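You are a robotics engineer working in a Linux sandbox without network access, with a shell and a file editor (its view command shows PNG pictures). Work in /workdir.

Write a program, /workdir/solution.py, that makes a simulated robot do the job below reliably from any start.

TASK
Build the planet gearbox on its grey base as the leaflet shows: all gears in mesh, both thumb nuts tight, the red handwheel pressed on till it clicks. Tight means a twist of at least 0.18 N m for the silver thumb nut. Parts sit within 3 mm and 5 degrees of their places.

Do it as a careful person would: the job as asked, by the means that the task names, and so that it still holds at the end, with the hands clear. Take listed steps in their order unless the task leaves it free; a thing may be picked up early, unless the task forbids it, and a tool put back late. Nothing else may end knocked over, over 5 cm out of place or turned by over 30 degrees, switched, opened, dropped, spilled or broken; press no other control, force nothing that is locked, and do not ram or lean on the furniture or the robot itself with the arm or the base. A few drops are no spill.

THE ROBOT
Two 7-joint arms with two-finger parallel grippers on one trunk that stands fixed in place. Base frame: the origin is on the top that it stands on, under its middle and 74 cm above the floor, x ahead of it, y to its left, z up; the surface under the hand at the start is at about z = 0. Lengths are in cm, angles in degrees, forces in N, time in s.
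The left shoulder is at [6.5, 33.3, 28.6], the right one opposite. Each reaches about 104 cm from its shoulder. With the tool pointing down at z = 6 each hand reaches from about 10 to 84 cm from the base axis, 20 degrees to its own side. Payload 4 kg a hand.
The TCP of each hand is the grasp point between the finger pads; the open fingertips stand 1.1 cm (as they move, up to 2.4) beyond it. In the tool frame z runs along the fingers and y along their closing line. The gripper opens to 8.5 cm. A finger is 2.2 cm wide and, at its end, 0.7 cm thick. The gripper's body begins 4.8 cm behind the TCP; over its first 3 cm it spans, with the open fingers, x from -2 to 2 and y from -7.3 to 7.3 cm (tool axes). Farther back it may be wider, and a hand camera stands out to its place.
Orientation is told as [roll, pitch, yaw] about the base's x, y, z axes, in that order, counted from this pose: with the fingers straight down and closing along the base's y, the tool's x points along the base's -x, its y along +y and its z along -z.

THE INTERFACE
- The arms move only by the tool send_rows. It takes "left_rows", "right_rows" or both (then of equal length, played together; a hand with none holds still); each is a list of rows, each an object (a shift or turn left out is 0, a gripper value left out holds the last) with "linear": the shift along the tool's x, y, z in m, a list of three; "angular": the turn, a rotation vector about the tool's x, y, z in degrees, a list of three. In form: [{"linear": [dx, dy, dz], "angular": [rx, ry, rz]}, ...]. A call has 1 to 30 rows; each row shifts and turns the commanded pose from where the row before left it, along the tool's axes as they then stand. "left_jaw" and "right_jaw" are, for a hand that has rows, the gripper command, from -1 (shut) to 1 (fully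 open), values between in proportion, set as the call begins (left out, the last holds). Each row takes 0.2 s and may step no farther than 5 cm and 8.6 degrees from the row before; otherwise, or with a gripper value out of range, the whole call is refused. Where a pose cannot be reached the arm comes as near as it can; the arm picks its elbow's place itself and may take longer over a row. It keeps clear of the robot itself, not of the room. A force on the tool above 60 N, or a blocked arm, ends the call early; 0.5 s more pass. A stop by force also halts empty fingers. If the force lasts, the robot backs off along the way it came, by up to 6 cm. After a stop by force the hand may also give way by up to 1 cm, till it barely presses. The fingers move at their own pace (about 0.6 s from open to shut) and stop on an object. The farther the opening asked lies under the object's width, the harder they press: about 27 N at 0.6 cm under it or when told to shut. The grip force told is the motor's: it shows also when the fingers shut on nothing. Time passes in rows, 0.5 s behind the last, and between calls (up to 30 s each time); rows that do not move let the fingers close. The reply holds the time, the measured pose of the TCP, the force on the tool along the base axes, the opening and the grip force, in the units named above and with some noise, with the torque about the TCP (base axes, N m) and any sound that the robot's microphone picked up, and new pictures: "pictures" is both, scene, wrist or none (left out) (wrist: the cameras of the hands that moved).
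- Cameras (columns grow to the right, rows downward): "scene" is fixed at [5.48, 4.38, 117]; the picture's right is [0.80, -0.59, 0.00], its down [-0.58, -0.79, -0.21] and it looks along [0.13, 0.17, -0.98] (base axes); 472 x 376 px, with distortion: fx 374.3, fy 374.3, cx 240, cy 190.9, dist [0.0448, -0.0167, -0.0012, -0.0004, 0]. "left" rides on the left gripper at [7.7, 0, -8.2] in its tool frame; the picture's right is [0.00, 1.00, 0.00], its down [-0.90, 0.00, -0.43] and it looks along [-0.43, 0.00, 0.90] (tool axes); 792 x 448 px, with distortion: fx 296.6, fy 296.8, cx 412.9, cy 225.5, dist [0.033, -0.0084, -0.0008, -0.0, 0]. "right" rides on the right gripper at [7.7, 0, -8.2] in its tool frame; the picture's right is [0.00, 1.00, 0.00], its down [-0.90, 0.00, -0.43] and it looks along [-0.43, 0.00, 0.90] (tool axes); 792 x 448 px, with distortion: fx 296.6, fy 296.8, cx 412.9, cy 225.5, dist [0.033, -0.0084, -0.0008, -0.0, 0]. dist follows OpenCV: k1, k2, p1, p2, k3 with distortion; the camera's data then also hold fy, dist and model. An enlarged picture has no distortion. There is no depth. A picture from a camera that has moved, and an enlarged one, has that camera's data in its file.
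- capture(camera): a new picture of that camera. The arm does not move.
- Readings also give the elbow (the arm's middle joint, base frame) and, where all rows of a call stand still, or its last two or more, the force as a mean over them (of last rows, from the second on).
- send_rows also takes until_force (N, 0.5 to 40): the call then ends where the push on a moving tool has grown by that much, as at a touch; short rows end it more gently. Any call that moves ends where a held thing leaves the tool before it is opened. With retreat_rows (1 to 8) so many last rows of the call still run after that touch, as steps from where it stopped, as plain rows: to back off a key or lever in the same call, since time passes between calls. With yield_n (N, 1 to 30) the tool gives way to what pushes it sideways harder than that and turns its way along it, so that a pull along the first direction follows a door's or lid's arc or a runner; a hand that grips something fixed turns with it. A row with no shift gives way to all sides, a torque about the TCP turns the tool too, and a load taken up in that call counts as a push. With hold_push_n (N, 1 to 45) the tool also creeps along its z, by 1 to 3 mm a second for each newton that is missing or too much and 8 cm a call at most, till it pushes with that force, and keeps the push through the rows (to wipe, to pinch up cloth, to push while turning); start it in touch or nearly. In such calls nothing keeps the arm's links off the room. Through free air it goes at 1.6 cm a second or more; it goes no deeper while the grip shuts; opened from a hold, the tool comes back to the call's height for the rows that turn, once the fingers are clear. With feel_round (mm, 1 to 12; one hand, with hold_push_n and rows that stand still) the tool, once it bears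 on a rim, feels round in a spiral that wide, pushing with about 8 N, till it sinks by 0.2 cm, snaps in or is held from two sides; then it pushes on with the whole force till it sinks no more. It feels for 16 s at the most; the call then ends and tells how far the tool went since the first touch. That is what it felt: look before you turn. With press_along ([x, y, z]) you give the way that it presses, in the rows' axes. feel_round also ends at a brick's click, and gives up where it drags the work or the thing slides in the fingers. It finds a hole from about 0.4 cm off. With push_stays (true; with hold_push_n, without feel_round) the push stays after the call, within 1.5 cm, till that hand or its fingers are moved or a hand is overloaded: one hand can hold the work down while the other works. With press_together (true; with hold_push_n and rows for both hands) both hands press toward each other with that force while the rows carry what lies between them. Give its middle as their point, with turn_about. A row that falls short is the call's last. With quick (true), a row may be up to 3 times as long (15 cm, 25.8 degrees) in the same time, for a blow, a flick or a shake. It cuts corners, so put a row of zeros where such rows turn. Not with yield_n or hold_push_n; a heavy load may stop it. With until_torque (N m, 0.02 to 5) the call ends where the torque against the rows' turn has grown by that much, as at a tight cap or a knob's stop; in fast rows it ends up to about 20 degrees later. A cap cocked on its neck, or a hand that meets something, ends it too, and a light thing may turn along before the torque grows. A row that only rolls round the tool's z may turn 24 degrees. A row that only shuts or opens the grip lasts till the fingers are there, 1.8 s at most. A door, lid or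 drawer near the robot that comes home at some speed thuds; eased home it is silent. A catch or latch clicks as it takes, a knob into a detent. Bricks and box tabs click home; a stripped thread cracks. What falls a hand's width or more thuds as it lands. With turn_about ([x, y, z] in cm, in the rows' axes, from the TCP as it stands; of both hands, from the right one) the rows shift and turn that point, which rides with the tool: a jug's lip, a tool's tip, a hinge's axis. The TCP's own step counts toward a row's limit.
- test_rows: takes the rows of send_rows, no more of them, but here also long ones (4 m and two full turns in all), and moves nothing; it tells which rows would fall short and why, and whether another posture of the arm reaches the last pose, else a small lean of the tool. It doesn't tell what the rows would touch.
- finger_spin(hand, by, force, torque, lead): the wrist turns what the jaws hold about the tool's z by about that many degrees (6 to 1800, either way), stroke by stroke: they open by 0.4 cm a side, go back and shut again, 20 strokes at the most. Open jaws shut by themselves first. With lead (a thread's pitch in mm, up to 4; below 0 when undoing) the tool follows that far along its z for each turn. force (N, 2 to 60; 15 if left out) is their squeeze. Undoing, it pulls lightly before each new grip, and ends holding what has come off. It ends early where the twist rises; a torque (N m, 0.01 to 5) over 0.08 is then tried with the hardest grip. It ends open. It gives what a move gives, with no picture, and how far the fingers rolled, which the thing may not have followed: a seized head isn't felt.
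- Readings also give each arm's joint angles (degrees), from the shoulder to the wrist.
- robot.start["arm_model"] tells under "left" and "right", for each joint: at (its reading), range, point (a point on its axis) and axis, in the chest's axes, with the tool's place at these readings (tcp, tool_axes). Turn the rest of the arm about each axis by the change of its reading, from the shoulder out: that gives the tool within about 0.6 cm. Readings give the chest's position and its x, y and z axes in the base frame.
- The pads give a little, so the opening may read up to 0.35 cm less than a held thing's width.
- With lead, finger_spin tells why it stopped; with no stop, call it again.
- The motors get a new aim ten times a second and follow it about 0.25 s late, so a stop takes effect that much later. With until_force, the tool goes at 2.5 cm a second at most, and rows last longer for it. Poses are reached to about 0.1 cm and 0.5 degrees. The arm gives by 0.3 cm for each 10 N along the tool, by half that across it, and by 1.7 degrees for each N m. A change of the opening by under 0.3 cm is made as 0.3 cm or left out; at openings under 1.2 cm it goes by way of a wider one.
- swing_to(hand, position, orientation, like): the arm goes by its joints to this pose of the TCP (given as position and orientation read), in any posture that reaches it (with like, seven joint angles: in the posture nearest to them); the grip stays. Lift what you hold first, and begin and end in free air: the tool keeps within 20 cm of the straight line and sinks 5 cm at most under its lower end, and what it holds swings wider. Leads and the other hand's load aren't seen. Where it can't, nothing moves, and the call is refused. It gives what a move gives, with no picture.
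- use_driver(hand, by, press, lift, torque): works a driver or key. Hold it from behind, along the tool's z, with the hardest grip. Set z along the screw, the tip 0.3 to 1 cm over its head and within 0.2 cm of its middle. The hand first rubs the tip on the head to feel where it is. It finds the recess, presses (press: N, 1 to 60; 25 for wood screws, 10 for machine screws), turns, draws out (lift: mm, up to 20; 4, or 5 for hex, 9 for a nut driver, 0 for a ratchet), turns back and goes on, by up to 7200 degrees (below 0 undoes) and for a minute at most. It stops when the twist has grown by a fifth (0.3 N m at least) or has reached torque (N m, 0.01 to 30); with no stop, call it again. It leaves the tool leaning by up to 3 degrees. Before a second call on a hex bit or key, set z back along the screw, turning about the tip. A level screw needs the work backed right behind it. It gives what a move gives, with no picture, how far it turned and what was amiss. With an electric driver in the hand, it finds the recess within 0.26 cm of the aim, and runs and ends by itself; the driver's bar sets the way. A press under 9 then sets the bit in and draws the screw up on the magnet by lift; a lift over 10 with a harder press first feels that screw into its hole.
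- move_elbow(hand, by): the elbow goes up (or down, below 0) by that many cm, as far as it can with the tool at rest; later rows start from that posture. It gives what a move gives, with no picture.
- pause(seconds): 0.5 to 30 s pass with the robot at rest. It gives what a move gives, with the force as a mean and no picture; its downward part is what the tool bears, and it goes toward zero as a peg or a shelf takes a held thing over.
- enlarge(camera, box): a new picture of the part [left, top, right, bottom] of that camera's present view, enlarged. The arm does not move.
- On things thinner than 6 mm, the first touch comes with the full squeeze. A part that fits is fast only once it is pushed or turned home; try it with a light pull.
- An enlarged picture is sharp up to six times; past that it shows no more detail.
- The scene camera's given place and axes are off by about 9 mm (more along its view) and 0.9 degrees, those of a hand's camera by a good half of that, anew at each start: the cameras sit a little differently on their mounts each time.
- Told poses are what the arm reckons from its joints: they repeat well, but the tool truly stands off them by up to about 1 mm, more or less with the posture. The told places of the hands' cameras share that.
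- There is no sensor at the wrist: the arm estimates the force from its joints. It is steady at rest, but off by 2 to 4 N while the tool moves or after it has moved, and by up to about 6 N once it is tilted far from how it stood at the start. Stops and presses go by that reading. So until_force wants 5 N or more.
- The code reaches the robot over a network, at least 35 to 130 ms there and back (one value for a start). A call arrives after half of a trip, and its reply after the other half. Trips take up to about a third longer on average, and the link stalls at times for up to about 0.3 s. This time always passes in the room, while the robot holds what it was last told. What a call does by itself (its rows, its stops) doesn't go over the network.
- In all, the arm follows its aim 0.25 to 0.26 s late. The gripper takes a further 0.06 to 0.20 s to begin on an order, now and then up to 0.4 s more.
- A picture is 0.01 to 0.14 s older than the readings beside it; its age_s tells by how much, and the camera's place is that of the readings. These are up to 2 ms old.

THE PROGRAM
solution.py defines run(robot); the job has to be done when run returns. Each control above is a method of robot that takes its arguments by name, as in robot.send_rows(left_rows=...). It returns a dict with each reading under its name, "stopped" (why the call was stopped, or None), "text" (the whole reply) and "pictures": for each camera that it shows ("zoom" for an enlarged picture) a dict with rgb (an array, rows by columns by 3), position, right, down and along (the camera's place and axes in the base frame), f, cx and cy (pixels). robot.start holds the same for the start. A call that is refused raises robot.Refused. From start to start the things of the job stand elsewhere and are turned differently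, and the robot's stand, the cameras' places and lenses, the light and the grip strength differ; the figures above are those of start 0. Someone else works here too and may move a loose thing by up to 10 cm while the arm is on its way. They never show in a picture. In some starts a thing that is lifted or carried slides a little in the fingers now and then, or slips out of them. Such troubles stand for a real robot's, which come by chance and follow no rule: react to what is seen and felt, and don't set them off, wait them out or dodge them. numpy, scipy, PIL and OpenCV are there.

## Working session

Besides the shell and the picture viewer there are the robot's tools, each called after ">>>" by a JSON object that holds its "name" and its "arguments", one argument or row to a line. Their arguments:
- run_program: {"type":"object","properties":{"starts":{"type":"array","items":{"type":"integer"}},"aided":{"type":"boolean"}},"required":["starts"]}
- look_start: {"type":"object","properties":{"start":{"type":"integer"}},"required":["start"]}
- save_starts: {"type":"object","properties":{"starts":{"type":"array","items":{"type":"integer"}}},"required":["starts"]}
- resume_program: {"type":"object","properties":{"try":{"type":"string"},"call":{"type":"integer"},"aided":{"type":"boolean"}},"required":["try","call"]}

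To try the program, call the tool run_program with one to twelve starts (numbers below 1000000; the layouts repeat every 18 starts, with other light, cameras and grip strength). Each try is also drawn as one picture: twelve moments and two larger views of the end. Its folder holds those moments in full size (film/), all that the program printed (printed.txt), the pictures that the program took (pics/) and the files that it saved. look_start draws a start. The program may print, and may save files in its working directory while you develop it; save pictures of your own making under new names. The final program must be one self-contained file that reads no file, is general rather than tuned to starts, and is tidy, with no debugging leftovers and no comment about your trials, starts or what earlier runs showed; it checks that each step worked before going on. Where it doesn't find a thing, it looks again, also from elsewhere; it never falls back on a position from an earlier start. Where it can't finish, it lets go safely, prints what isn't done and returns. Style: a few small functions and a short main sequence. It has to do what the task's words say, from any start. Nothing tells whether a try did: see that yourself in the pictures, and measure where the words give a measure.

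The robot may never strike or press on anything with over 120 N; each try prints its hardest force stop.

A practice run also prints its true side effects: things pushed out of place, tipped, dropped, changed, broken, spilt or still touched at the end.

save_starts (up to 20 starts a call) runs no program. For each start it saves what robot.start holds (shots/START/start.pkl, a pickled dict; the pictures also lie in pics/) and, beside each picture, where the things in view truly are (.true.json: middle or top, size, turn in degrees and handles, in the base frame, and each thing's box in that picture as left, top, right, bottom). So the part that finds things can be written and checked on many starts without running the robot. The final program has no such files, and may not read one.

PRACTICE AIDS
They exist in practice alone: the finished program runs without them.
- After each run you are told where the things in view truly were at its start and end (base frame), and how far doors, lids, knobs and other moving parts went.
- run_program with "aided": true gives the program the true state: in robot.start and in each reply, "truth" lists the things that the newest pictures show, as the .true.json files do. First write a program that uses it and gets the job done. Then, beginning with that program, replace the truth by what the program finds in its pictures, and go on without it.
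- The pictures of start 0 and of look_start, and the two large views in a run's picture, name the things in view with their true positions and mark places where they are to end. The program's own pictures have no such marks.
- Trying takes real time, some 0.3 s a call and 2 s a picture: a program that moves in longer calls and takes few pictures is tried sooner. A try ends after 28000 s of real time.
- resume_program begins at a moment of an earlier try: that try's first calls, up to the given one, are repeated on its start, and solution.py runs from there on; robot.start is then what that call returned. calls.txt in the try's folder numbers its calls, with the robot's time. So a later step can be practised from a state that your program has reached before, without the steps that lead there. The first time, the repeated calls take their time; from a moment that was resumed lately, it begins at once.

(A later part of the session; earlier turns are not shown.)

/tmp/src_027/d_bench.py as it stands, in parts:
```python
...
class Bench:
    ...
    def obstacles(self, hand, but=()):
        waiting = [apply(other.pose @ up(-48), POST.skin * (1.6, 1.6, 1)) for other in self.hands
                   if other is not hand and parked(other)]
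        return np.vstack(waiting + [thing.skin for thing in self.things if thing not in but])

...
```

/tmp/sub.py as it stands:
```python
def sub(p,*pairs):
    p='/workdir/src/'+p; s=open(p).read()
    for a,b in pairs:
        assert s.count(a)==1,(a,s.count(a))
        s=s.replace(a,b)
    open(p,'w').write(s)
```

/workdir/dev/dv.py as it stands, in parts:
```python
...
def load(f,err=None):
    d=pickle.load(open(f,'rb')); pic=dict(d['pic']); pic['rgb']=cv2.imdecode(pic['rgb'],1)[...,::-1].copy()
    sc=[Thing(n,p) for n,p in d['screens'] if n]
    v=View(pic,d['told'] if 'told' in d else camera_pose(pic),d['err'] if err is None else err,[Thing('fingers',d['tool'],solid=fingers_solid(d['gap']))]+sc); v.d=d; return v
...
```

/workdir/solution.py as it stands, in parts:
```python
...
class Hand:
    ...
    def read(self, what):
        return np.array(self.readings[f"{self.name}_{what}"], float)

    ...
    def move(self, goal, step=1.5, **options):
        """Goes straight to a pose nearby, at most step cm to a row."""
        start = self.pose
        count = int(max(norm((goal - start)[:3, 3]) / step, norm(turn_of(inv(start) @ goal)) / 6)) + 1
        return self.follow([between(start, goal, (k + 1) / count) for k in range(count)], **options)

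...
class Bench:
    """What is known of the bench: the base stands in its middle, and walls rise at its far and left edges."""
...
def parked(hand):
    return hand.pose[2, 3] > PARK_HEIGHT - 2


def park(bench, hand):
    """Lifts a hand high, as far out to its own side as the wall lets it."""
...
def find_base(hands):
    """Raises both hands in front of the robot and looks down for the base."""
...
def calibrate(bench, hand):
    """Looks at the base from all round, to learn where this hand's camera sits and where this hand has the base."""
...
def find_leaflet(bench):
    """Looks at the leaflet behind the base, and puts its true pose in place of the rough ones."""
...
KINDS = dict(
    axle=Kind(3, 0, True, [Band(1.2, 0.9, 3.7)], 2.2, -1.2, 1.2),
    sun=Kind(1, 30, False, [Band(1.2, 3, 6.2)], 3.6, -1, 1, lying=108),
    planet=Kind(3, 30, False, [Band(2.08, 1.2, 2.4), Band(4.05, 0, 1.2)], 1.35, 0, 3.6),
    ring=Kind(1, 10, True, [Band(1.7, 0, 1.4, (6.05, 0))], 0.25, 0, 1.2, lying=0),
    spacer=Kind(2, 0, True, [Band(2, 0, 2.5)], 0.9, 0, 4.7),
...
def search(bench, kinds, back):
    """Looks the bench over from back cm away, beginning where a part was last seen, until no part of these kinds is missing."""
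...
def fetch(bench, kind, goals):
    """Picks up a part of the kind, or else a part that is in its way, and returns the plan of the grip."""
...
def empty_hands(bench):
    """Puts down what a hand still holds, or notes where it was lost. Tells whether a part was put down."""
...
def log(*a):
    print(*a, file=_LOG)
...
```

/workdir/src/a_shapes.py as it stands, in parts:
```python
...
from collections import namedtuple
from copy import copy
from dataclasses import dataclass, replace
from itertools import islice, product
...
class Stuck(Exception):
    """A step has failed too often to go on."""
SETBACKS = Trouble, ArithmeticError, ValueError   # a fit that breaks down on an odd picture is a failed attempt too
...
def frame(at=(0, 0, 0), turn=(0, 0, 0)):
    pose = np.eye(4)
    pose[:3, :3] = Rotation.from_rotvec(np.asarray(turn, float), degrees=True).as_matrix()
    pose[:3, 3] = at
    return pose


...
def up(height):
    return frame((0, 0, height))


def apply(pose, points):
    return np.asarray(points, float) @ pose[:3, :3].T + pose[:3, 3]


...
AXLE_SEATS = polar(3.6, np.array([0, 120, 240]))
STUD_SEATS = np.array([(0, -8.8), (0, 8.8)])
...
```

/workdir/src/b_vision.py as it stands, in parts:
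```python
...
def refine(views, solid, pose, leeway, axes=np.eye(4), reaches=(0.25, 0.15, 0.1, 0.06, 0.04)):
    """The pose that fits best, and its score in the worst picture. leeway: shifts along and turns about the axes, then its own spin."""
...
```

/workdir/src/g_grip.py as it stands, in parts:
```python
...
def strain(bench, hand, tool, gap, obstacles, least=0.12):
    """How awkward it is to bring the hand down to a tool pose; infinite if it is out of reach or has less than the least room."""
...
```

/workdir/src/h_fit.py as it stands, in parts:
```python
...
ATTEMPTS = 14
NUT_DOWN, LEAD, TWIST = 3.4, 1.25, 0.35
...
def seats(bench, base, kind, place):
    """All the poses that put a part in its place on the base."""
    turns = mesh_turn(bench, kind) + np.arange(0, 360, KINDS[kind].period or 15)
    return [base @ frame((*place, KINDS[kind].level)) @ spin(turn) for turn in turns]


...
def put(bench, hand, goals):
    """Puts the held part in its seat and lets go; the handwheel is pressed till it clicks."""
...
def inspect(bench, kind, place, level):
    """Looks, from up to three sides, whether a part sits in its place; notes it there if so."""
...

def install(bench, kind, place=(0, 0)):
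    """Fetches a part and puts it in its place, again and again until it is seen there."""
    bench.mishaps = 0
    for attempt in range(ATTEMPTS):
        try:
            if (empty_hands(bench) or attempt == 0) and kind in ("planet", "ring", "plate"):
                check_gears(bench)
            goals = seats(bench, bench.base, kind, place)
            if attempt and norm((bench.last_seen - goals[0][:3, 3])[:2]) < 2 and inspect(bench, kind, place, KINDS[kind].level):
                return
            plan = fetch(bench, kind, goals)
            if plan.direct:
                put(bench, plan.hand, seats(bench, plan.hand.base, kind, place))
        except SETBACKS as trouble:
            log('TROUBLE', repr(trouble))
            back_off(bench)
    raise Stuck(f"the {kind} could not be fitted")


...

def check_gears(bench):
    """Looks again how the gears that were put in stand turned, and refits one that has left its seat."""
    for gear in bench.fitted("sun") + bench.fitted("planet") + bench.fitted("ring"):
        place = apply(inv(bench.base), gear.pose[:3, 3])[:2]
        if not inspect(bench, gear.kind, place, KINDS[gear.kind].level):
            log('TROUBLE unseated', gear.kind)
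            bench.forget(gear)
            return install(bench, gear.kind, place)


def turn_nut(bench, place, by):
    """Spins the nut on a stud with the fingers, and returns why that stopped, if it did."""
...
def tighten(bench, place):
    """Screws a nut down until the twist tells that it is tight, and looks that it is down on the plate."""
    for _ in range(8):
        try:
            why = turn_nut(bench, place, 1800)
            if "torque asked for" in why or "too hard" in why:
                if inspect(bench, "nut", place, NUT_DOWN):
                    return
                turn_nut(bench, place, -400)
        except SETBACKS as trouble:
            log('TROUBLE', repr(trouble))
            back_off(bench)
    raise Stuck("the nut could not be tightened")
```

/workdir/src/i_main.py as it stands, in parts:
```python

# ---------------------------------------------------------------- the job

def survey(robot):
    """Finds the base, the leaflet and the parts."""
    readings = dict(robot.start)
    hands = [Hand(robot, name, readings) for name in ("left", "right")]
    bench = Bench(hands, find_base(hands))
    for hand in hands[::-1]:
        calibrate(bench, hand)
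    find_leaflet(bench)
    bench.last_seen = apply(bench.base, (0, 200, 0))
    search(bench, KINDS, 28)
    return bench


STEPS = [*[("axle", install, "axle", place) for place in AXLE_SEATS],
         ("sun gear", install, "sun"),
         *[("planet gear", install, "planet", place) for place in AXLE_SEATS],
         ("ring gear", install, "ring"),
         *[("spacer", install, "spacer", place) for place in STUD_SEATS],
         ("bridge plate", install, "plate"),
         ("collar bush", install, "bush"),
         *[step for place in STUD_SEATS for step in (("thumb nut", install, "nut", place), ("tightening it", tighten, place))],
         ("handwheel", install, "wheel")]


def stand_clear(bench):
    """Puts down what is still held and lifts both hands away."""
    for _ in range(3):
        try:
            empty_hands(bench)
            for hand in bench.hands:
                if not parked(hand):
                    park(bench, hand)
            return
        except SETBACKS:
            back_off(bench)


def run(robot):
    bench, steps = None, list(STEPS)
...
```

```bash
cd /workdir; cat > /tmp/e.py <<'E'
import sys,re; sys.path.insert(0,'/tmp')
from sub import sub
s=open('/workdir/src/h_fit.py').read()
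a=s.index('def install('); b=s.index('def check_gears(')
s=s[:a]+'''def keep_trying(bench, task, times, attempt):
    """Repeats attempt(number) until it tells that it has worked; after a setback the hands back off."""
    bench.mishaps = 0
    for number in range(times):
        try:
            if attempt(number):
                return
        except SETBACKS as trouble:
            log('TROUBLE', repr(trouble))
            print(f"Setback in {task}: {trouble}.")
            bench.mishaps += 1
            for hand in bench.hands:
                if not parked(hand):
                    hand.move(up(4) @ hand.pose, step=0.8, until_force=20)
    raise Stuck(f"{task} did not work in {times} attempts")


def install(bench, kind, place=(0, 0)):
    """Fetches a part and puts it in its place, again and again until it is seen there."""
    def attempt(number):
        if (empty_hands(bench) or number == 0) and kind in ("planet", "ring", "plate"):
            check_gears(bench)
        goals = seats(bench, bench.base, kind, place)
        if number and norm((bench.last_seen - goals[0][:3, 3])[:2]) < 2 and inspect(bench, kind, place, KINDS[kind].level):
            return True
        plan = fetch(bench, kind, goals)
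        if plan.direct:
            put(bench, plan.hand, seats(bench, plan.hand.base, kind, place))
        return False

    keep_trying(bench, f"fitting the {kind}", ATTEMPTS, attempt)


'''+s[b:]
a=s.index('    for _ in range(8):\n        try:')
s=s[:a]+'''    def attempt(_):
        why = turn_nut(bench, place, 1800)
        if "torque asked for" in why or "too hard" in why:
            if inspect(bench, "nut", place, NUT_DOWN):
                return True
            turn_nut(bench, place, -400)
        return False

    keep_trying(bench, "tightening the nut", 8, attempt)
'''
open('/workdir/src/h_fit.py','w').write(s)
open('/workdir/src/i_main.py','w').write('''

# ---------------------------------------------------------------- the job

def survey(robot):
    """Finds the base, learns how the cameras sit, and finds the leaflet and the parts, from left to right."""
    def attempt(_):
        for hand in hands[::-1]:
            calibrate(bench, hand)
        find_leaflet(bench)
        bench.last_seen = apply(bench.base, (0, 200, 0))
        search(bench, KINDS, 28)
        return True

    readings = dict(robot.start)
    hands = [Hand(robot, name, readings) for name in ("left", "right")]
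    bench = Bench(hands, find_base(hands))
    keep_trying(bench, "looking round", 3, attempt)
    return bench


def stand_clear(bench):
    """Puts down what is still held and lifts both hands away."""
    def attempt(_):
        empty_hands(bench)
        for hand in bench.hands:
            if not parked(hand):
                park(bench, hand)
        return True

    with suppress(Stuck):
        keep_trying(bench, "standing clear", 3, attempt)


STEPS = [*[("axle", install, "axle", place) for place in AXLE_SEATS],
         ("sun gear", install, "sun"),
         *[("planet gear", install, "planet", place) for place in AXLE_SEATS],
         ("ring gear", install, "ring"),
         *[("spacer", install, "spacer", place) for place in STUD_SEATS],
         ("bridge plate", install, "plate"),
         ("collar bush", install, "bush"),
         *[step for place in STUD_SEATS for step in (("thumb nut", install, "nut", place), ("tightening it", tighten, place))],
         ("handwheel", install, "wheel")]


def run(robot):
    bench, steps = None, list(STEPS)
    try:
        bench = survey(robot)
        while steps:
            _, step, *details = steps[0]
            step(bench, *details)
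            steps.pop(0)
        print("The gearbox is built.")
    except (Stuck, *SETBACKS) as trouble:
        print(f"Stopped: {trouble}. Not done: {', '.join(name for name, *_ in steps)}.")
    if bench:
        stand_clear(bench)
''')
sub('a_shapes.py',('from copy import copy\n','from contextlib import suppress\nfrom copy import copy\n'))
E
python3 /tmp/e.py
cat > mkc.sh <<'E'
#!/bin/bash
# the clean build: the sources without their log lines
cd /workdir; cat src/[a-z]_*.py | grep -v "^ *log(" | sed 's/except Trouble as refusal:/except Trouble:/' > solution.py
python3 -m py_compile solution.py && wc -l solution.py && ! grep -n "log(" solution.py | grep -v "np.log"
E
chmod +x mkc.sh; ./mkc.sh; python3 -m pyflakes solution.py 2>&1 | head; awk 'length>140' solution.py | wc -l; sed -n 1,30p dev/fake.py
```

```text
1534 solution.py
python3.13: No module named pyflakes
3
"""Kinematics-only stand-in for the robot, to test the planner."""
from dv import *
import dv
G = dv.__dict__
class Fake:
    class Refused(Exception): pass
    def __init__(s, n=0):
        s.start = pickle.load(open(f'/workdir/shots/{n}/start.pkl', 'rb')); s.hands = {}; s.trace = []; s.width = 0
    def put(s, name, pose):
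        s.trace.append((name, pose))
        e = Rotation.from_matrix((pose @ spin(180) @ DOWN)[:3, :3]).as_euler('xyz', degrees=True)
        return {f'{name}_position': pose[:3, 3].copy(), f'{name}_orientation': e, 'stopped': None, 'heard': 'snap'}
    def swing_to(s, hand, position, orientation, like):
        return s.put(hand, frame(position, Rotation.from_euler('xyz', orientation, degrees=True).as_rotvec(degrees=True)) @ DOWN @ spin(180))
    def send_rows(s, **a):
        n = 'left' if 'left_rows' in a else 'right'; p = s.hands[n].pose
        for r in a[n + '_rows']: p = p @ frame(100 * np.array(r.get('linear', (0, 0, 0))), r.get('angular', (0, 0, 0)))
        r = s.put(n, p)
        if n + '_jaw' in a: r[n + '_finger_gap'] = (a[n + '_jaw'] + 1) * OPEN / 2 or s.width
        return r
    def finger_spin(s, **a): return dict(stopped='torque asked for')
    def move_elbow(s, **a): return dict(stopped=None)
def world(n, base, things):
    r = Fake(n); rd = dict(r.start); hands = [Hand(r, k, rd) for k in ('left', 'right')]; r.hands = {h.name: h for h in hands}
    b = Bench(hands, base); b.things = things; b.robot = r
    for h in hands:
        h.base = base; rd.update(r.put(h.name, tool_pose((36, .75 * h.shoulder[1], 38), 0)))
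    return b
def saved(path):
    hs, loads, extra, things, _ = pickle.load(open('/workdir/runs/' + path, 'rb'))
```

```bash
cd /workdir; cat > /tmp/lint.py <<'E'
import dis,builtins,sys,types,ast
src=open('/workdir/solution.py').read(); code=compile(src,'s','exec'); G={}; exec(code,G)
used=set()
def walk(c):
    for i in dis.get_instructions(c):
        if i.opname in('LOAD_GLOBAL','LOAD_NAME'):
            used.add(i.argval)
            if i.opname=='LOAD_GLOBAL' and i.argval not in G and not hasattr(builtins,i.argval): print('UNDEFINED',c.co_name,i.argval)
    for k in c.co_consts:
        if isinstance(k,types.CodeType): walk(k)
walk(code)
print('unused globals',[k for k in G if k not in used and not k.startswith('__')])
t=ast.parse(src); attrs={n.attr for n in ast.walk(t) if isinstance(n,ast.Attribute) and isinstance(n.ctx,ast.Load)}
for c in ast.walk(t):
    if isinstance(c,ast.ClassDef):
        for f in c.body:
            if isinstance(f,ast.FunctionDef) and f.name not in attrs and not f.name.startswith('__'): print('unused method',c.name,f.name)
    if isinstance(c,ast.FunctionDef):
        st={n.id for n in ast.walk(c) if isinstance(n,ast.Name) and isinstance(n.ctx,ast.Store)}|{a.arg for a in c.args.args}
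        ld={n.id for n in ast.walk(c) if isinstance(n,ast.Name) and isinstance(n.ctx,ast.Load)}
        if st-ld-{'_','self'}: print('unused local',c.name,st-ld-{'_','self'})
        if c.end_lineno-c.lineno>26: print('long',c.name,c.end_lineno-c.lineno)
E
python3 /tmp/lint.py; awk 'length>140{print FNR": "$0}' solution.py
```

```text
unused globals ['run']
long fit_edges 27
long calibrate 30
906:     """What the pictures most likely show about a point: a part that stands on the bench, else one that lies on it, else one that rests anyhow."""
1155:     slid, better = max((refine([view], load.solid, guess, (0.15, 0.1, 0.3, 3 * large, 3, large, 3 * toothed), tool) for guess in [pose] + guesses),
1195:     cost, hand, tool = min(((sum(strain(bench, hand, frame(far * way) @ tool, 0, bench.obstacles(hand, [part])) for far in (0, 4)), hand, tool)
```

```bash
cd /workdir; cat > /tmp/e.py <<'E'
import sys,re; sys.path.insert(0,'/tmp')
from sub import sub
sub('f_parts.py',('"""What the pictures most likely show about a point: a part that stands on the bench, else one that lies on it, else one that rests anyhow."""',
'"""What the pictures most likely show about a point: a part that stands on the bench, lies on it or rests anyhow."""'))
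sub('g_grip.py',('''    slid, better = max((refine([view], load.solid, guess, (0.15, 0.1, 0.3, 3 * large, 3, large, 3 * toothed), tool) for guess in [pose] + guesses),
                       key=lambda fit: fit[1])
''','''    leeway = (0.15, 0.1, 0.3, 3 * large, 3, large, 3 * toothed)
    slid, better = max((refine([view], load.solid, guess, leeway, tool) for guess in [pose] + guesses), key=lambda fit: fit[1])
'''),
('''    cost, hand, tool = min(((sum(strain(bench, hand, frame(far * way) @ tool, 0, bench.obstacles(hand, [part])) for far in (0, 4)), hand, tool)
                            for hand in bench.hands for tool in tools), key=lambda option: option[0])
''','''    options = [(sum(strain(bench, hand, frame(far * way) @ tool, 0, bench.obstacles(hand, [part])) for far in (0, 4)), hand, tool)
               for hand in bench.hands for tool in tools]
    cost, hand, tool = min(options, key=lambda option: option[0])
'''))
E
python3 /tmp/e.py; ./mkc.sh; python3 /tmp/lint.py
```

```text
1535 solution.py
unused globals ['run']
long fit_edges 27
long calibrate 30
```

>>> {"name": "run_program", "arguments": {
  "starts": [43,44,45,46,47,48,49,50,51,52]
}}

```text
start 43: the program ran to its end; ended at 2461 s after 1100 calls; force stops 0; side effects: none; picture: runs/029_start43/film.png
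truly, at the start (base frame, cm): steel axle middle [65.4, -15.1, 2.3], turned 8.0 degrees; steel axle middle [28.0, -4.3, 0.6], turned -108.0 degrees; blue planet gear middle [47.0, 27.2, 1.2], turned 14.0 degrees; steel axle middle [23.0, -17.6, 2.3], turned -113.0 degrees; orange sun gear middle [26.1, -7.6, 3.3], turned 104.0 degrees; plywood ring gear middle [30.3, 36.4, 0.7], turned 35.0 degrees; clear bridge plate middle [44.1, -14.6, 0.5], turned -86.0 degrees; black spacer middle [46.4, 18.8, 1.3], turned -138.0 degrees; black spacer middle [18.4, 17.5, 1.3], turned 83.0 degrees; brass collar bush middle [46.5, -29.0, 0.9], turned -68.0 degrees; silver thumb nut middle [48.8, 12.8, 0.9], turned 23.0 degrees; silver thumb nut middle [28.1, -28.9, 0.9], turned -121.0 degrees; red handwheel middle [13.1, -26.2, 1.2], turned 89.0 degrees; axle holder middle [34.7, -14.4, 0.8], turned -89.0 degrees; gearbox leaflet middle [62.6, 10.7, 13.3], turned -88.0 degrees
truly, at the end (base frame, cm): blue planet gear middle [32.5, 9.3, 2.8], turned 165.0 degrees; steel axle middle [32.5, 9.4, 2.7], turned -19.0 degrees; blue planet gear middle [37.9, 12.5, 2.8], turned 76.0 degrees; steel axle middle [37.9, 12.5, 2.7], turned -67.0 degrees; blue planet gear middle [32.5, 15.6, 2.8], turned 76.0 degrees; orange sun gear middle [34.3, 12.5, 3.9], turned 150.0 degrees; plywood ring gear middle [34.2, 12.5, 2.3], turned 50.0 degrees; clear bridge plate middle [35.3, 12.5, 4.5], turned -90.0 degrees; black spacer middle [34.3, 3.7, 2.8], turned -109.0 degrees; black spacer middle [34.4, 21.3, 2.8], turned 99.0 degrees; brass collar bush middle [34.3, 12.5, 5.0], turned -23.0 degrees; silver thumb nut middle [34.3, 3.7, 5.8], turned -96.0 degrees; silver thumb nut middle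 [34.3, 21.3, 5.8], turned -87.0 degrees; red handwheel middle [34.3, 12.5, 7.3], turned 28.0 degrees
Setback in fitting the axle: the axle is not where it was.
Setback in fitting the axle: the axle is not where it was.
The gearbox is built.

start 44: the program ran to its end; ended at 2148 s after 958 calls; force stops 0; side effects: none; picture: runs/029_start44/film.png
truly, at the start (base frame, cm): steel axle middle [23.8, -36.5, 2.3], turned 135.0 degrees; blue planet gear middle [13.3, 24.4, 1.2], turned -33.0 degrees; steel axle middle [29.9, -7.1, 1.7], turned -64.0 degrees; steel axle middle [21.2, -8.4, 2.3], turned -12.0 degrees; blue planet gear middle [43.1, 43.2, 1.2], turned -57.0 degrees; orange sun gear middle [6.8, -16.6, 3.3], turned 129.0 degrees; plywood ring gear middle [33.7, 28.8, 0.7], turned 42.0 degrees; clear bridge plate middle [37.9, -21.4, 0.5], turned -86.0 degrees; black spacer middle [40.5, 1.4, 1.3], turned 118.0 degrees; black spacer middle [47.8, -15.4, 1.3], turned 126.0 degrees; brass collar bush middle [5.9, -23.1, 0.9], turned -111.0 degrees; silver thumb nut middle [15.6, -17.1, 0.9], turned 159.0 degrees; silver thumb nut middle [9.9, -3.7, 0.9], turned -67.0 degrees; red handwheel middle [30.9, -42.0, 1.2], turned 34.0 degrees; gearbox leaflet middle [56.3, 12.3, 13.3], turned -89.0 degrees; axle holder middle [29.3, -18.0, 0.8], turned -90.0 degrees
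truly, at the end (base frame, cm): steel axle middle [27.5, 10.6, 2.7], turned 45.0 degrees; blue planet gear middle [32.9, 7.5, 2.8], turned 15.0 degrees; blue planet gear middle [27.6, 4.4, 2.8], turned 15.0 degrees; steel axle middle [32.9, 7.5, 2.7], turned 4.0 degrees; blue planet gear middle [27.5, 10.6, 2.8], turned -134.0 degrees; orange sun gear middle [29.3, 7.5, 3.9], turned 91.0 degrees; plywood ring gear middle [29.3, 7.5, 2.3], turned 100.0 degrees; clear bridge plate middle [30.2, 7.5, 4.5], turned -90.0 degrees; black spacer middle [29.4, -1.3, 2.8], turned 178.0 degrees; black spacer middle [29.3, 16.3, 2.8], turned -38.0 degrees; brass collar bush middle [29.3, 7.5, 5.0], turned 130.0 degrees; silver thumb nut middle [29.3, 16.3, 5.8], turned -179.0 degrees; silver thumb nut middle [29.3, -1.3, 5.8], turned -135.0 degrees; red handwheel middle [29.3, 7.5, 7.3], turned 109.0 degrees
The gearbox is built.

start 45: the program ran to its end; ended at 2193 s after 947 calls; force stops 0; side effects: none; picture: runs/029_start45/film.png
truly, at the start (base frame, cm): steel axle middle [15.5, 25.8, 2.3], turned 107.0 degrees; blue planet gear middle [5.5, 23.6, 1.2], turned -134.0 degrees; steel axle middle [41.6, -33.6, 2.3], turned -32.0 degrees; blue planet gear middle [41.5, 32.0, 1.2], turned 180.0 degrees; orange sun gear middle [20.1, -26.2, 3.3], turned -29.0 degrees; plywood ring gear middle [35.5, 58.8, 0.7], turned -34.0 degrees; clear bridge plate middle [45.4, -16.0, 0.5], turned 73.0 degrees; black spacer middle [39.6, 7.8, 1.3], turned 31.0 degrees; brass collar bush middle [40.8, 0.2, 0.9], turned 107.0 degrees; silver thumb nut middle [29.1, -28.7, 0.9], turned -60.0 degrees; red handwheel middle [16.2, -14.2, 1.2], turned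 -161.0 degrees; gearbox leaflet middle [57.0, 22.5, 13.3], turned -88.0 degrees; axle holder middle [29.3, -8.0, 0.8], turned -90.0 degrees
truly, at the end (base frame, cm): steel axle middle [32.9, 17.5, 2.7], turned -133.0 degrees; blue planet gear middle [27.5, 20.6, 2.8], turned 45.0 degrees; blue planet gear middle [27.5, 14.4, 2.8], turned -15.0 degrees; steel axle middle [27.5, 14.4, 2.7], turned 27.0 degrees; blue planet gear middle [32.9, 17.5, 2.8], turned 135.0 degrees; orange sun gear middle [29.3, 17.5, 3.9], turned 0.0 degrees; plywood ring gear middle [29.3, 17.5, 2.3], turned -30.0 degrees; clear bridge plate middle [30.2, 17.5, 4.5], turned -90.0 degrees; black spacer middle [29.4, 26.3, 2.8], turned -97.0 degrees; black spacer middle [29.3, 8.7, 2.8], turned -45.0 degrees; brass collar bush middle [29.3, 17.5, 5.0], turned 122.0 degrees; silver thumb nut middle [29.3, 26.3, 5.8], turned 19.0 degrees; silver thumb nut middle [29.3, 8.7, 5.8], turned -114.0 degrees; red handwheel middle [29.3, 17.5, 7.3], turned -117.0 degrees
The gearbox is built.

start 46: the program ran to its end; ended at 2224 s after 961 calls; force stops 0; side effects: none; picture: runs/029_start46/film.png
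truly, at the start (base frame, cm): steel axle middle [15.9, -26.0, 2.3], turned 171.0 degrees; blue planet gear middle [32.0, 39.5, 1.2], turned -28.0 degrees; steel axle middle [38.9, 7.9, 2.3], turned -29.0 degrees; blue planet gear middle [29.0, 23.2, 1.2], turned 69.0 degrees; steel axle middle [11.4, -0.6, 2.3], turned 78.0 degrees; blue planet gear middle [37.4, 24.0, 1.2], turned 175.0 degrees; orange sun gear middle [41.0, -26.4, 3.3], turned -89.0 degrees; plywood ring gear middle [3.1, 16.8, 0.7], turned 127.0 degrees; clear bridge plate middle [40.9, -39.6, 0.5], turned -169.0 degrees; black spacer middle [41.1, 16.2, 1.3], turned 61.0 degrees; black spacer middle [20.5, -27.3, 1.3], turned -32.0 degrees; brass collar bush middle [45.0, -19.6, 0.9], turned 158.0 degrees; silver thumb nut middle [52.3, -13.0, 0.9], turned -104.0 degrees; silver thumb nut middle [22.8, -41.1, 0.9], turned 50.0 degrees; red handwheel middle [16.4, -35.1, 1.2], turned 116.0 degrees; gearbox leaflet middle [56.2, 12.5, 13.3], turned -91.0 degrees
truly, at the end (base frame, cm): steel axle middle [27.5, 4.4, 2.7], turned 95.0 degrees; blue planet gear middle [27.5, 4.4, 2.8], turned 15.0 degrees; steel axle middle [32.9, 7.5, 2.7], turned 17.0 degrees; blue planet gear middle [32.9, 7.5, 2.8], turned -15.0 degrees; blue planet gear middle [27.5, 10.6, 2.8], turned -135.0 degrees; orange sun gear middle [29.3, 7.5, 3.9], turned -60.0 degrees; plywood ring gear middle [29.3, 7.5, 2.3], turned 100.0 degrees; clear bridge plate middle [30.2, 7.5, 4.5], turned -90.0 degrees; black spacer middle [29.3, -1.3, 2.8], turned 91.0 degrees; black spacer middle [29.4, 16.3, 2.8], turned -47.0 degrees; brass collar bush middle [29.3, 7.5, 5.0], turned -159.0 degrees; silver thumb nut middle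 [29.3, -1.3, 5.8], turned 18.0 degrees; silver thumb nut middle [29.3, 16.3, 5.8], turned -79.0 degrees; red handwheel middle [29.3, 7.5, 7.3], turned 72.0 degrees
The gearbox is built.

start 47: the program ran to its end; ended at 2209 s after 905 calls; force stops 0; side effects: none; picture: runs/029_start47/film.png
truly, at the start (base frame, cm): steel axle middle [13.0, -16.2, 2.3], turned -180.0 degrees; blue planet gear middle [20.1, 1.3, 1.2], turned -114.0 degrees; steel axle middle [48.5, -10.6, 2.3], turned 85.0 degrees; blue planet gear middle [22.2, 26.9, 1.2], turned -105.0 degrees; steel axle middle [23.3, -27.4, 2.3], turned 128.0 degrees; blue planet gear middle [43.8, -9.3, 1.2], turned 75.0 degrees; orange sun gear middle [14.3, -60.8, 3.3], turned 171.0 degrees; plywood ring gear middle [34.1, 5.8, 0.7], turned 108.0 degrees; clear bridge plate middle [63.1, -49.2, 0.5], turned 86.0 degrees; black spacer middle [44.9, -24.8, 1.3], turned 3.0 degrees; black spacer middle [40.0, -63.5, 1.3], turned -90.0 degrees; brass collar bush middle [52.8, -56.9, 0.9], turned -55.0 degrees; silver thumb nut middle [23.4, -35.3, 0.9], turned 133.0 degrees; silver thumb nut middle [40.6, -39.8, 0.9], turned 4.0 degrees; red handwheel middle [25.2, -57.0, 1.2], turned 24.0 degrees; axle holder middle [34.3, -43.0, 0.8], turned -90.0 degrees
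truly, at the end (base frame, cm): steel axle middle [32.5, -20.6, 2.7], turned -164.0 degrees; blue planet gear middle [32.5, -14.4, 2.8], turned -44.0 degrees; steel axle middle [37.9, -17.5, 2.7], turned 11.0 degrees; blue planet gear middle [32.5, -20.6, 2.8], turned -137.0 degrees; steel axle middle [32.5, -14.4, 2.7], turned 144.0 degrees; blue planet gear middle [37.9, -17.5, 2.8], turned 74.0 degrees; orange sun gear middle [34.3, -17.5, 3.9], turned -90.0 degrees; plywood ring gear middle [34.2, -17.4, 2.3], turned 30.0 degrees; clear bridge plate middle [35.2, -17.5, 4.5], turned -90.0 degrees; black spacer middle [34.3, -26.3, 2.8], turned 62.0 degrees; brass collar bush middle [34.3, -17.5, 5.0], turned 7.0 degrees; silver thumb nut middle [34.3, -26.3, 5.8], turned 121.0 degrees; silver thumb nut middle [34.3, -8.7, 5.8], turned 2.0 degrees; red handwheel middle [34.3, -17.5, 7.3], turned 104.0 degrees
The gearbox is built.

start 48: the program ran to its end; ended at 2533 s after 1117 calls; force stops 0; side effects: none; picture: runs/029_start48/film.png
truly, at the start (base frame, cm): steel axle middle [27.4, -20.9, 2.3], turned -133.0 degrees; blue planet gear middle [47.2, 35.9, 1.2], turned 114.0 degrees; blue planet gear middle [57.7, 24.2, 1.2], turned -136.0 degrees; steel axle middle [22.6, -14.2, 2.3], turned 81.0 degrees; blue planet gear middle [46.6, 12.7, 1.2], turned 12.0 degrees; orange sun gear middle [39.2, -27.6, 2.9], turned 96.0 degrees; plywood ring gear middle [21.0, 14.3, 0.7], turned 143.0 degrees; clear bridge plate middle [44.1, -33.0, 0.5], turned -90.0 degrees; black spacer middle [45.4, -5.8, 1.3], turned -142.0 degrees; black spacer middle [21.9, -49.4, 1.3], turned -69.0 degrees; brass collar bush middle [26.4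, -43.3, 0.9], turned -10.0 degrees; silver thumb nut middle [55.8, -38.8, 0.9], turned -59.0 degrees; silver thumb nut middle [27.0, -24.9, 0.9], turned 84.0 degrees; red handwheel middle [28.8, -55.5, 1.2], turned 31.0 degrees; gearbox leaflet middle [62.4, -9.1, 13.3], turned -92.0 degrees; axle holder middle [34.3, -33.0, 0.8], turned -90.0 degrees
truly, at the end (base frame, cm): steel axle middle [32.5, -4.4, 2.7], turned -120.0 degrees; blue planet gear middle [32.5, -4.4, 2.8], turned 45.0 degrees; steel axle middle [32.5, -10.6, 2.7], turned 3.0 degrees; blue planet gear middle [32.5, -10.6, 2.8], turned -135.0 degrees; steel axle middle [37.9, -7.5, 2.7], turned 96.0 degrees; blue planet gear middle [37.9, -7.5, 2.8], turned -47.0 degrees; orange sun gear middle [34.3, -7.5, 3.9], turned 90.0 degrees; plywood ring gear middle [34.3, -7.5, 2.3], turned 109.0 degrees; clear bridge plate middle [35.2, -7.5, 4.5], turned -90.0 degrees; black spacer middle [34.3, 1.4, 2.8], turned 81.0 degrees; black spacer middle [34.3, -16.4, 2.8], turned 63.0 degrees; brass collar bush middle [34.3, -7.5, 5.0], turned 18.0 degrees; silver thumb nut middle [34.3, 1.3, 5.8], turned -24.0 degrees; silver thumb nut middle [34.3, -16.3, 5.8], turned 53.0 degrees; red handwheel middle [34.3, -7.5, 7.3], turned 121.0 degrees
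Setback in fitting the planet: the planet is not where it was.
Setback in fitting the planet: the left hand was stopped on its way.
Setback in fitting the spacer: the right hand was stopped on its way.
The gearbox is built.

start 49: the program ran to its end; ended at 2085 s after 904 calls; force stops 0; side effects: none; picture: runs/029_start49/film.png
truly, at the start (base frame, cm): steel axle middle [26.3, -4.6, 2.3], turned -130.0 degrees; blue planet gear middle [21.3, 56.2, 1.2], turned 2.0 degrees; steel axle middle [19.8, 7.4, 2.3], turned 150.0 degrees; blue planet gear middle [18.4, 27.8, 1.2], turned 137.0 degrees; steel axle middle [24.0, -23.7, 2.3], turned 11.0 degrees; blue planet gear middle [46.2, 23.0, 1.2], turned 158.0 degrees; orange sun gear middle [57.4, -27.0, 3.3], turned 148.0 degrees; plywood ring gear middle [39.6, 36.4, 0.7], turned -71.0 degrees; clear bridge plate middle [44.1, -13.0, 0.5], turned -90.0 degrees; black spacer middle [13.5, 4.9, 1.3], turned 115.0 degrees; black spacer middle [46.8, 0.7, 1.3], turned -156.0 degrees; brass collar bush middle [14.7, -18.3, 0.9], turned 142.0 degrees; silver thumb nut middle [21.6, 12.1, 0.9], turned -78.0 degrees; silver thumb nut middle [29.5, -32.2, 0.9], turned 10.0 degrees; red handwheel middle [13.7, -9.8, 1.2], turned -36.0 degrees; axle holder middle [34.3, -13.0, 0.8], turned -90.0 degrees
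truly, at the end (base frame, cm): steel axle middle [32.5, 15.6, 2.7], turned -115.0 degrees; blue planet gear middle [32.5, 9.4, 2.8], turned 14.0 degrees; steel axle middle [37.9, 12.5, 2.7], turned 135.0 degrees; blue planet gear middle [32.5, 15.6, 2.8], turned 74.0 degrees; steel axle middle [32.5, 9.4, 2.7], turned 41.0 degrees; blue planet gear middle [37.9, 12.5, 2.8], turned 75.0 degrees; orange sun gear middle [34.3, 12.5, 3.9], turned 180.0 degrees; plywood ring gear middle [34.3, 12.6, 2.3], turned -90.0 degrees; clear bridge plate middle [35.2, 12.5, 4.5], turned -90.0 degrees; black spacer middle [34.3, 21.3, 2.8], turned 146.0 degrees; black spacer middle [34.4, 3.7, 2.8], turned 158.0 degrees; silver thumb nut middle [34.3, 3.7, 5.8], turned -116.0 degrees; silver thumb nut middle [34.3, 21.3, 5.8], turned 29.0 degrees; red handwheel middle [34.3, 12.5, 7.3], turned 9.0 degrees
The gearbox is built.

start 50: the program ran to its end; ended at 2558 s after 1043 calls; force stops 0; side effects: none; picture: runs/029_start50/film.png
truly, at the start (base frame, cm): steel axle middle [9.9, -13.5, 2.3], turned -74.0 degrees; blue planet gear middle [52.0, 40.5, 1.2], turned -74.0 degrees; steel axle middle [26.3, -40.0, 2.3], turned 52.0 degrees; steel axle middle [26.1, -0.8, 2.3], turned -14.0 degrees; blue planet gear middle [30.8, 22.9, 1.2], turned 27.0 degrees; orange sun gear middle [43.0, -32.8, 1.9], turned 0.0 degrees; plywood ring gear middle [12.6, 15.1, 0.7], turned -47.0 degrees; clear bridge plate middle [46.3, -25.7, 0.5], turned -83.0 degrees; black spacer middle [18.4, -7.2, 1.3], turned 1.0 degrees; brass collar bush middle [41.7, -10.0, 0.9], turned -125.0 degrees; silver thumb nut middle [24.8, -30.2, 0.9], turned -81.0 degrees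; silver thumb nut middle [18.9, 1.4, 0.9], turned 162.0 degrees; red handwheel middle [37.2, -49.3, 1.2], turned 149.0 degrees; gearbox leaflet middle [58.3, 10.5, 13.3], turned -95.0 degrees; axle holder middle [34.3, -23.0, 0.8], turned -90.0 degrees
truly, at the end (base frame, cm): steel axle middle [32.5, 5.6, 2.7], turned -34.0 degrees; blue planet gear middle [32.5, 5.6, 2.8], turned -133.0 degrees; steel axle middle [37.9, 2.5, 2.7], turned -30.0 degrees; blue planet gear middle [37.9, 2.5, 2.8], turned -46.0 degrees; orange sun gear middle [34.3, 2.5, 3.9], turned 120.0 degrees; plywood ring gear middle [34.3, 2.4, 2.3], turned -80.0 degrees; clear bridge plate middle [35.3, 2.5, 4.5], turned -90.0 degrees; black spacer middle [34.3, -6.3, 2.8], turned -31.0 degrees; black spacer middle [34.3, 11.3, 2.8], turned -108.0 degrees; brass collar bush middle [34.3, 2.5, 5.0], turned -110.0 degrees; silver thumb nut middle [34.3, 11.3, 5.8], turned -76.0 degrees; silver thumb nut middle [34.3, -6.3, 5.8], turned 148.0 degrees; red handwheel middle [34.3, 2.5, 7.3], turned -136.0 degrees
Setback in fitting the axle: the left hand was stopped on its way.
Setback in fitting the sun: the right hand was stopped on its way.
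The gearbox is built.

start 51: the program ran to its end; ended at 2008 s after 857 calls; force stops 0; side effects: none; picture: runs/029_start51/film.png
truly, at the start (base frame, cm): steel axle middle [26.9, 23.6, 2.3], turned 9.0 degrees; blue planet gear middle [26.5, 41.0, 1.2], turned 3.0 degrees; steel axle middle [34.8, -26.7, 2.3], turned 96.0 degrees; blue planet gear middle [39.6, 34.2, 1.2], turned -31.0 degrees; steel axle middle [15.9, -29.1, 2.3], turned -70.0 degrees; blue planet gear middle [47.2, 22.6, 1.2], turned 22.0 degrees; orange sun gear middle [42.0, -2.3, 3.3], turned 97.0 degrees; plywood ring gear middle [41.1, 58.7, 0.7], turned 85.0 degrees; clear bridge plate middle [44.1, -16.6, 0.5], turned -95.0 degrees; black spacer middle [52.8, -10.6, 1.3], turned 39.0 degrees; black spacer middle [25.8, -2.5, 1.3], turned -111.0 degrees; brass collar bush middle [23.9, -8.4, 0.9], turned 92.0 degrees; silver thumb nut middle [25.9, -34.2, 0.9], turned -45.0 degrees; silver thumb nut middle [53.0, -19.3, 0.9], turned -56.0 degrees; red handwheel middle [37.3, -33.5, 1.2], turned -91.0 degrees; gearbox leaflet middle [62.3, 16.8, 13.3], turned -92.0 degrees
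truly, at the end (base frame, cm): steel axle middle [37.9, 12.5, 2.7], turned -53.0 degrees; blue planet gear middle [32.5, 9.4, 2.8], turned 44.0 degrees; steel axle middle [32.5, 15.6, 2.7], turned 141.0 degrees; blue planet gear middle [32.5, 15.6, 2.8], turned -76.0 degrees; steel axle middle [32.5, 9.4, 2.7], turned -129.0 degrees; blue planet gear middle [37.9, 12.5, 2.8], turned 75.0 degrees; orange sun gear middle [34.3, 12.5, 3.9], turned 60.0 degrees; plywood ring gear middle [34.3, 12.5, 2.3], turned -40.0 degrees; clear bridge plate middle [35.2, 12.5, 4.5], turned -90.0 degrees; black spacer middle [34.4, 21.3, 2.8], turned 54.0 degrees; black spacer middle [34.4, 3.7, 2.8], turned -141.0 degrees; silver thumb nut middle [34.3, 21.3, 5.8], turned -26.0 degrees; silver thumb nut middle [34.3, 3.7, 5.8], turned -77.0 degrees; red handwheel middle [34.3, 12.5, 7.3], turned -31.0 degrees
The gearbox is built.

start 52: the program ran to its end; ended at 2109 s after 928 calls; force stops 0; side effects: none; picture: runs/029_start52/film.png
truly, at the start (base frame, cm): steel axle middle [5.7, -25.1, 2.3], turned 135.0 degrees; blue planet gear middle [37.8, 21.7, 1.2], turned -116.0 degrees; steel axle middle [4.7, -16.2, 2.3], turned 131.0 degrees; blue planet gear middle [44.3, 42.0, 1.2], turned 16.0 degrees; steel axle middle [42.7, -28.2, 2.3], turned -176.0 degrees; blue planet gear middle [37.3, 29.7, 1.2], turned 67.0 degrees; orange sun gear middle [37.9, -17.0, 3.3], turned -35.0 degrees; plywood ring gear middle [23.6, 23.8, 0.7], turned -56.0 degrees; clear bridge plate middle [46.8, -35.5, 0.5], turned 0.0 degrees; black spacer middle [41.7, 7.7, 1.3], turned 11.0 degrees; black spacer middle [15.0, -1.0, 1.3], turned 69.0 degrees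; brass collar bush middle [18.0, -33.1, 0.9], turned 21.0 degrees; silver thumb nut middle [24.1, -52.5, 0.9], turned 125.0 degrees; silver thumb nut middle [15.9, -5.9, 0.9], turned -173.0 degrees; red handwheel middle [28.9, -44.0, 1.2], turned -131.0 degrees; gearbox leaflet middle [57.0, 6.7, 13.3], turned -93.0 degrees
truly, at the end (base frame, cm): blue planet gear middle [32.9, 2.5, 2.8], turned -165.0 degrees; steel axle middle [27.5, 5.6, 2.7], turned 86.0 degrees; blue planet gear middle [27.5, -0.6, 2.8], turned -105.0 degrees; steel axle middle [32.9, 2.5, 2.7], turned -131.0 degrees; blue planet gear middle [27.5, 5.6, 2.8], turned 105.0 degrees; orange sun gear middle [29.3, 2.5, 3.9], turned -31.0 degrees; plywood ring gear middle [29.3, 2.6, 2.3], turned -80.0 degrees; clear bridge plate middle [30.2, 2.5, 4.5], turned -90.0 degrees; black spacer middle [29.3, 11.3, 2.8], turned 40.0 degrees; black spacer middle [29.3, -6.2, 2.8], turned -157.0 degrees; brass collar bush middle [29.3, 2.5, 5.0], turned 5.0 degrees; silver thumb nut middle [29.3, 11.3, 5.8], turned -150.0 degrees; silver thumb nut middle [29.3, -6.3, 5.8], turned 167.0 degrees; red handwheel middle [29.3, 2.5, 7.3], turned -56.0 degrees
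Setback in fitting the plate: the plate is not where it was.
The gearbox is built.
```

```bash
cd /workdir; cp solution.py /workdir/dev/solution_029.py; ls runs/029_start48; head -5 runs/029_start48/calls.txt | cut -c1-200; grep -c . runs/029_start48/calls.txt; for s in 48 50; do grep -n -i "stop\|left the\|slip\|thud" runs/029_start$s/calls.txt | cut -c1-220 | head -8; done; grep -h finger_spin runs/029_start48/calls.txt | cut -c1-250
```

```text
calls.txt
film
film.png
pics
printed.txt
solution.py
1 1.8 s send_rows
2 3.2 s send_rows
3 11.3 s swing_to
4 20.1 s swing_to
5 21.1 s pause
1117
968 2018.7 s finger_spin
979 2100.7 s finger_spin
990 2171.8 s finger_spin
1048 2331.5 s finger_spin
1059 2415.8 s finger_spin
1070 2454.2 s finger_spin
```

```bash
cd /workdir; cat > /tmp/ends.py <<'E'
import sys,glob,os,cv2,numpy as np
ims=[]
for d in sorted(glob.glob(f'/workdir/runs/{sys.argv[1]}_start*')):
    f=sorted(glob.glob(d+'/pics/*.png'),key=lambda p:int(os.path.basename(p).split('_')[0]))
    im=cv2.resize(cv2.imread(f[-1]),(380,215)); cv2.putText(im,d.split('_')[-1],(4,16),0,.55,(0,255,255),2); ims.append(im)
while len(ims)%4: ims.append(ims[0]*0)
cv2.imwrite('/tmp/a.png',np.vstack([np.hstack(ims[i:i+4]) for i in range(0,len(ims),4)]))
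E
ls runs/029_start48/pics | tail -n 4; python3 /tmp/ends.py 029
```

```text
983_zoom.json
983_zoom.png
997_zoom.json
997_zoom.png
```

View /tmp/a.png

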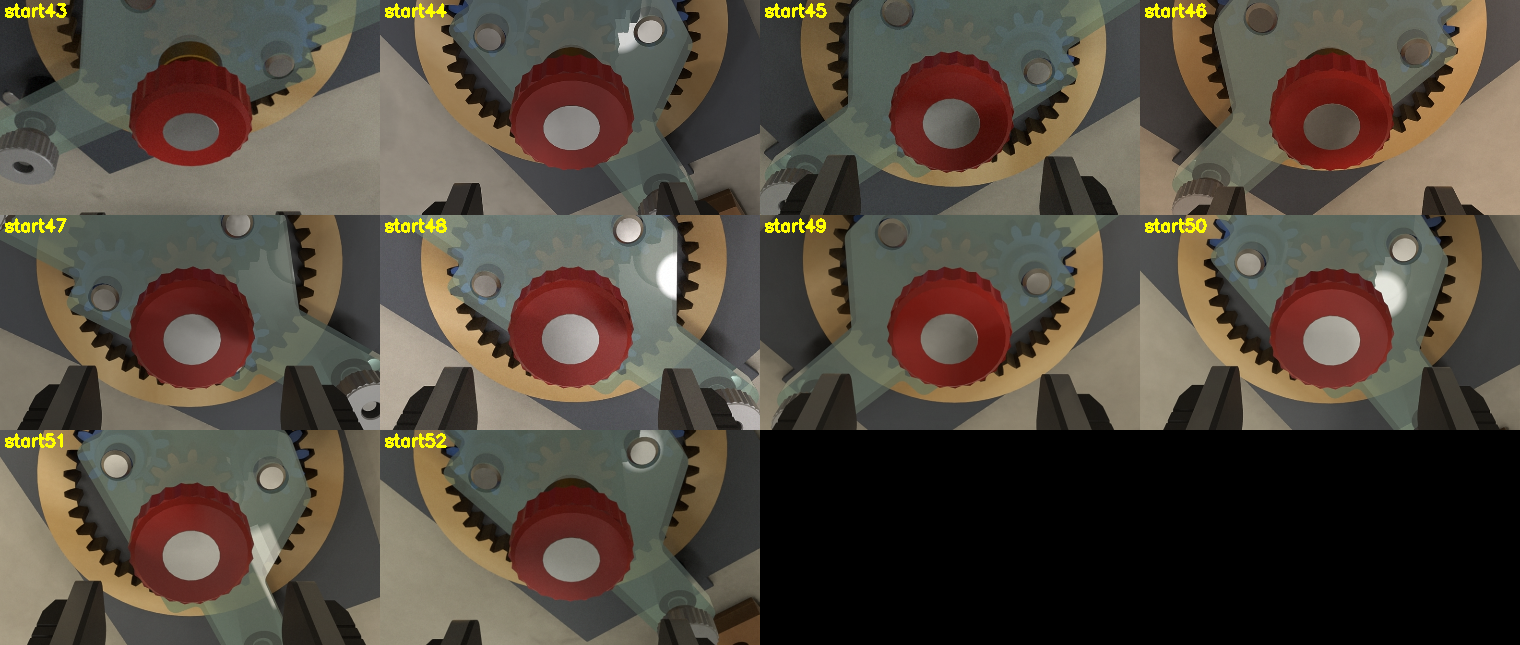

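```bash
cd /workdir; for s in 48 50; do echo == $s; python3 - <<E
import json,glob,os
import numpy as np
calls=[l.split() for l in open('runs/029_start$s/calls.txt')]
names=''.join({'send_rows':'s','swing_to':'w','pause':'p','enlarge':'E','finger_spin':'F','move_elbow':'m'}[c[-1]] for c in calls)
for i in range(150,len(names),100): print(i+1,names[i:i+100])
E
done; cat runs/029_start48/pics/983_zoom.json | cut -c1-400; grep -h "finger_spin\|finge" runs/028_start40/log.txt | sed 's/  */ /g' | cut -c1-400 | tail -n 4
```

```text
== 48
151 wwwwwwwwwwpEwwwwpEwwwwpEpEpEwpEpEwwpEpEpEpEpEpEpEswwwwwwwpEwspEsswssssspEswspEsssssspEsswspEwspEssws
251 sssspEswwspEsssssspEswwpEwpEswsssspEswwspEsssssspEswwpEwpEswsssspEwwwwwwwpEssssswwpEwspEsswssssspEsw
351 wspEsssssspEpEsswwspEwspEswpEpEswwwwwwwwwwwwwwwpEswwwwpEswsssspEswwspEsssssspEpEpEswwwwwwwwpEwspEssw
451 ssssspEwwwssswpEpEwwspEswwspEswwpEwspEsswssssspEswwwspEsssssspEpEpEpEsswwspEwwspEsswssssspEwwwwwwwpE
551 sssswwpEpEpEswwpEswwwwwpEswwwwwwsssspEswwwspEsssswwpEpEpEswwpEwspEsswssssspEswwwspEsssssspEpEpEwpEpE
651 pEswwwwwwwwwwwpEwspEsswssssspEswwspEsssssspEswpEwspEsswssssspEswssswpEpEpEswwwpEwspEsswssssspEsswwws
751 pEssssssspEsswspEswspEsswwssssspEswwwspEssssswwwwwwpEwwwwwwwpEsswssssspEswwspEssssssspEpEpEswpEpEpEp
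851 EswwpEwspEsswssssspEswwspEsssssspEsswwwpEwspEsswssssspEsswwwspEsssssspEswwwwwwwwwwwpEwspEsswssssspEs
951 wspEsssssspEswsssFssssmswsssFssssmswsssFssssmpEswwwwwwwwwspEswspEsswssssspEwwwwwwwpEsssssspEswsssFss
1051 ssmswsssFssssmswsssFssssmpEswwwwwpEwpEswsssspEswwwwpEssssssspEwwwww
== 50
151 EwwwpEpEpEpEwwwwwwwwwpEpEpEpEpEpEpEpEpEpEwwpEwpEwwpEpEpEpEpEwwwpEpEpEpEpEpEpEswwwpEwspEsswssssspEsws
251 pEsssssspEsswwwwwwwwwwwwpEwspEsswssssspEswwssswpEpEswpEwspEsswssssspEswspEsssssspEsswwwspEwwpEswssss
351 pEswwwspEsssssspEswwwwwwwwpEwpEswsssspEswspEssssswpEwwwpEswsssspEswwspEsssssswwpEwspEsswssssspEswwss
451 swpEpEswpEwpEswsssspEwwwwwwwwwwpEsssssswwpEwspEsswssssspEswwspEsssssspEpEswwspEwspEsswssssspEswwspEs
551 ssssspEpEpEsswwwwwwwwwpEwspEsswssssspEwwwwwwwpEsssssspEpEpEpEswwwwpEwspEswsssspEsswwwwspEsssssspEpEp
651 EpEpEswwwwwwwwwwwpEwspEsswssssspEswwspEsssssspEswwwwwwwwwwpEwspEsswssssspEswspEssssssspEswwwwwwpEwww
751 wwwpEswsssspEswwwspEssssssspEpEpEpEpEswpEpEswwpEwwspEsswssssspEswwspEsssssspEsswspEwspEsswssssspEsws
851 pEsssssspEswpEwspEsswssssspEswwspEssssssspEswsssFssssmswsssFssssmswsssFssssmpEswwpEwspEsswssssspEsww
951 wspEsssssspEswsssFssssmswsssFssssmswsssFssssmpEswwwwwwwpEwpEswsssspEswwwwspEssssssssspEwwwwww
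{"position": [43.24, -7.39, 19.25], "right": [0.0018, -1.0, 0.0043], "down": [-0.7974, 0.0013, 0.6035], "along": [-0.6035, -0.0045, -0.7974], "f": 1242.9, "cx": 393.3, "cy": 335.9, "age_s": 0.025}
 #1141 2325.9 l finge0 {'by': 1800, 'lead': 1.25, 'torque': 0.35} [34.31, 13.72, 8.02] [-0.1, 0.0, 92.7] F [0.27, 1.8, -0.14] g 4.0 0.0 j [23, 27, -15, 124, 14, 30, 40] the twist at the wrist rose to the torque asked for {'fingers rolled': 389.0, 'strokes': 5}
 #1197 2476.4 r finge0 {'by': 1800, 'lead': 1.25, 'torque': 0.35} [34.35, 31.15, 7.93] [-0.4, -0.4, 79.8] F [-2.5, -0.97, -1.5] g 3.89 0.0 j [71, 68, 20, 33, -18, 80, -160] {'fingers rolled': 910.0, 'strokes': 6}
 #1208 2557.5 r finge0 {'by': 1800, 'lead': 1.25, 'torque': 0.35} [34.41, 31.25, 7.86] [0.5, 0.1, 79.9] F [-1.67, -1.53, 0.25] g 4.04 0.0 j [70, 69, 18, 30, -17, 82, -161] {'fingers rolled': 910.0, 'strokes': 6}
 #1219 2614.5 r finge0 {'by': 1800, 'lead': 1.25, 'torque': 0.35} [34.4, 31.24, 8.12] [-0.2, -0.1, -113.0] F [-3.47, -0.93, -1.69] g 4.0 0.1 j [66, 69, -2, 30, 2, 81, 0] the twist at the wrist rose to the torque asked for {'fingers rolled': 371.0, 'strokes': 5}
```

```bash
cd /workdir; python3 - <<'E'
import glob,os,cv2,numpy as np
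rows=[]
for s,c in ((48,458),(48,712),(50,288),(50,445)):
    f=sorted(glob.glob(f'runs/029_start{s}/pics/*_zoom.png'),key=lambda p:int(os.path.basename(p).split('_')[0]))
    n=[int(os.path.basename(p).split('_')[0]) for p in f]
    k=max(i for i,x in enumerate(n) if x<=c+1)
    r=[]
    for p,x in zip(f[k:k+3],n[k:k+3]):
        im=cv2.resize(cv2.imread(p),(380,215)); cv2.putText(im,f'{s}:{x}',(4,16),0,.55,(0,255,255),2); r.append(im)
    rows.append(np.hstack(r))
cv2.imwrite('/tmp/a.png',np.vstack(rows))
E
```

```text
(no output)
```

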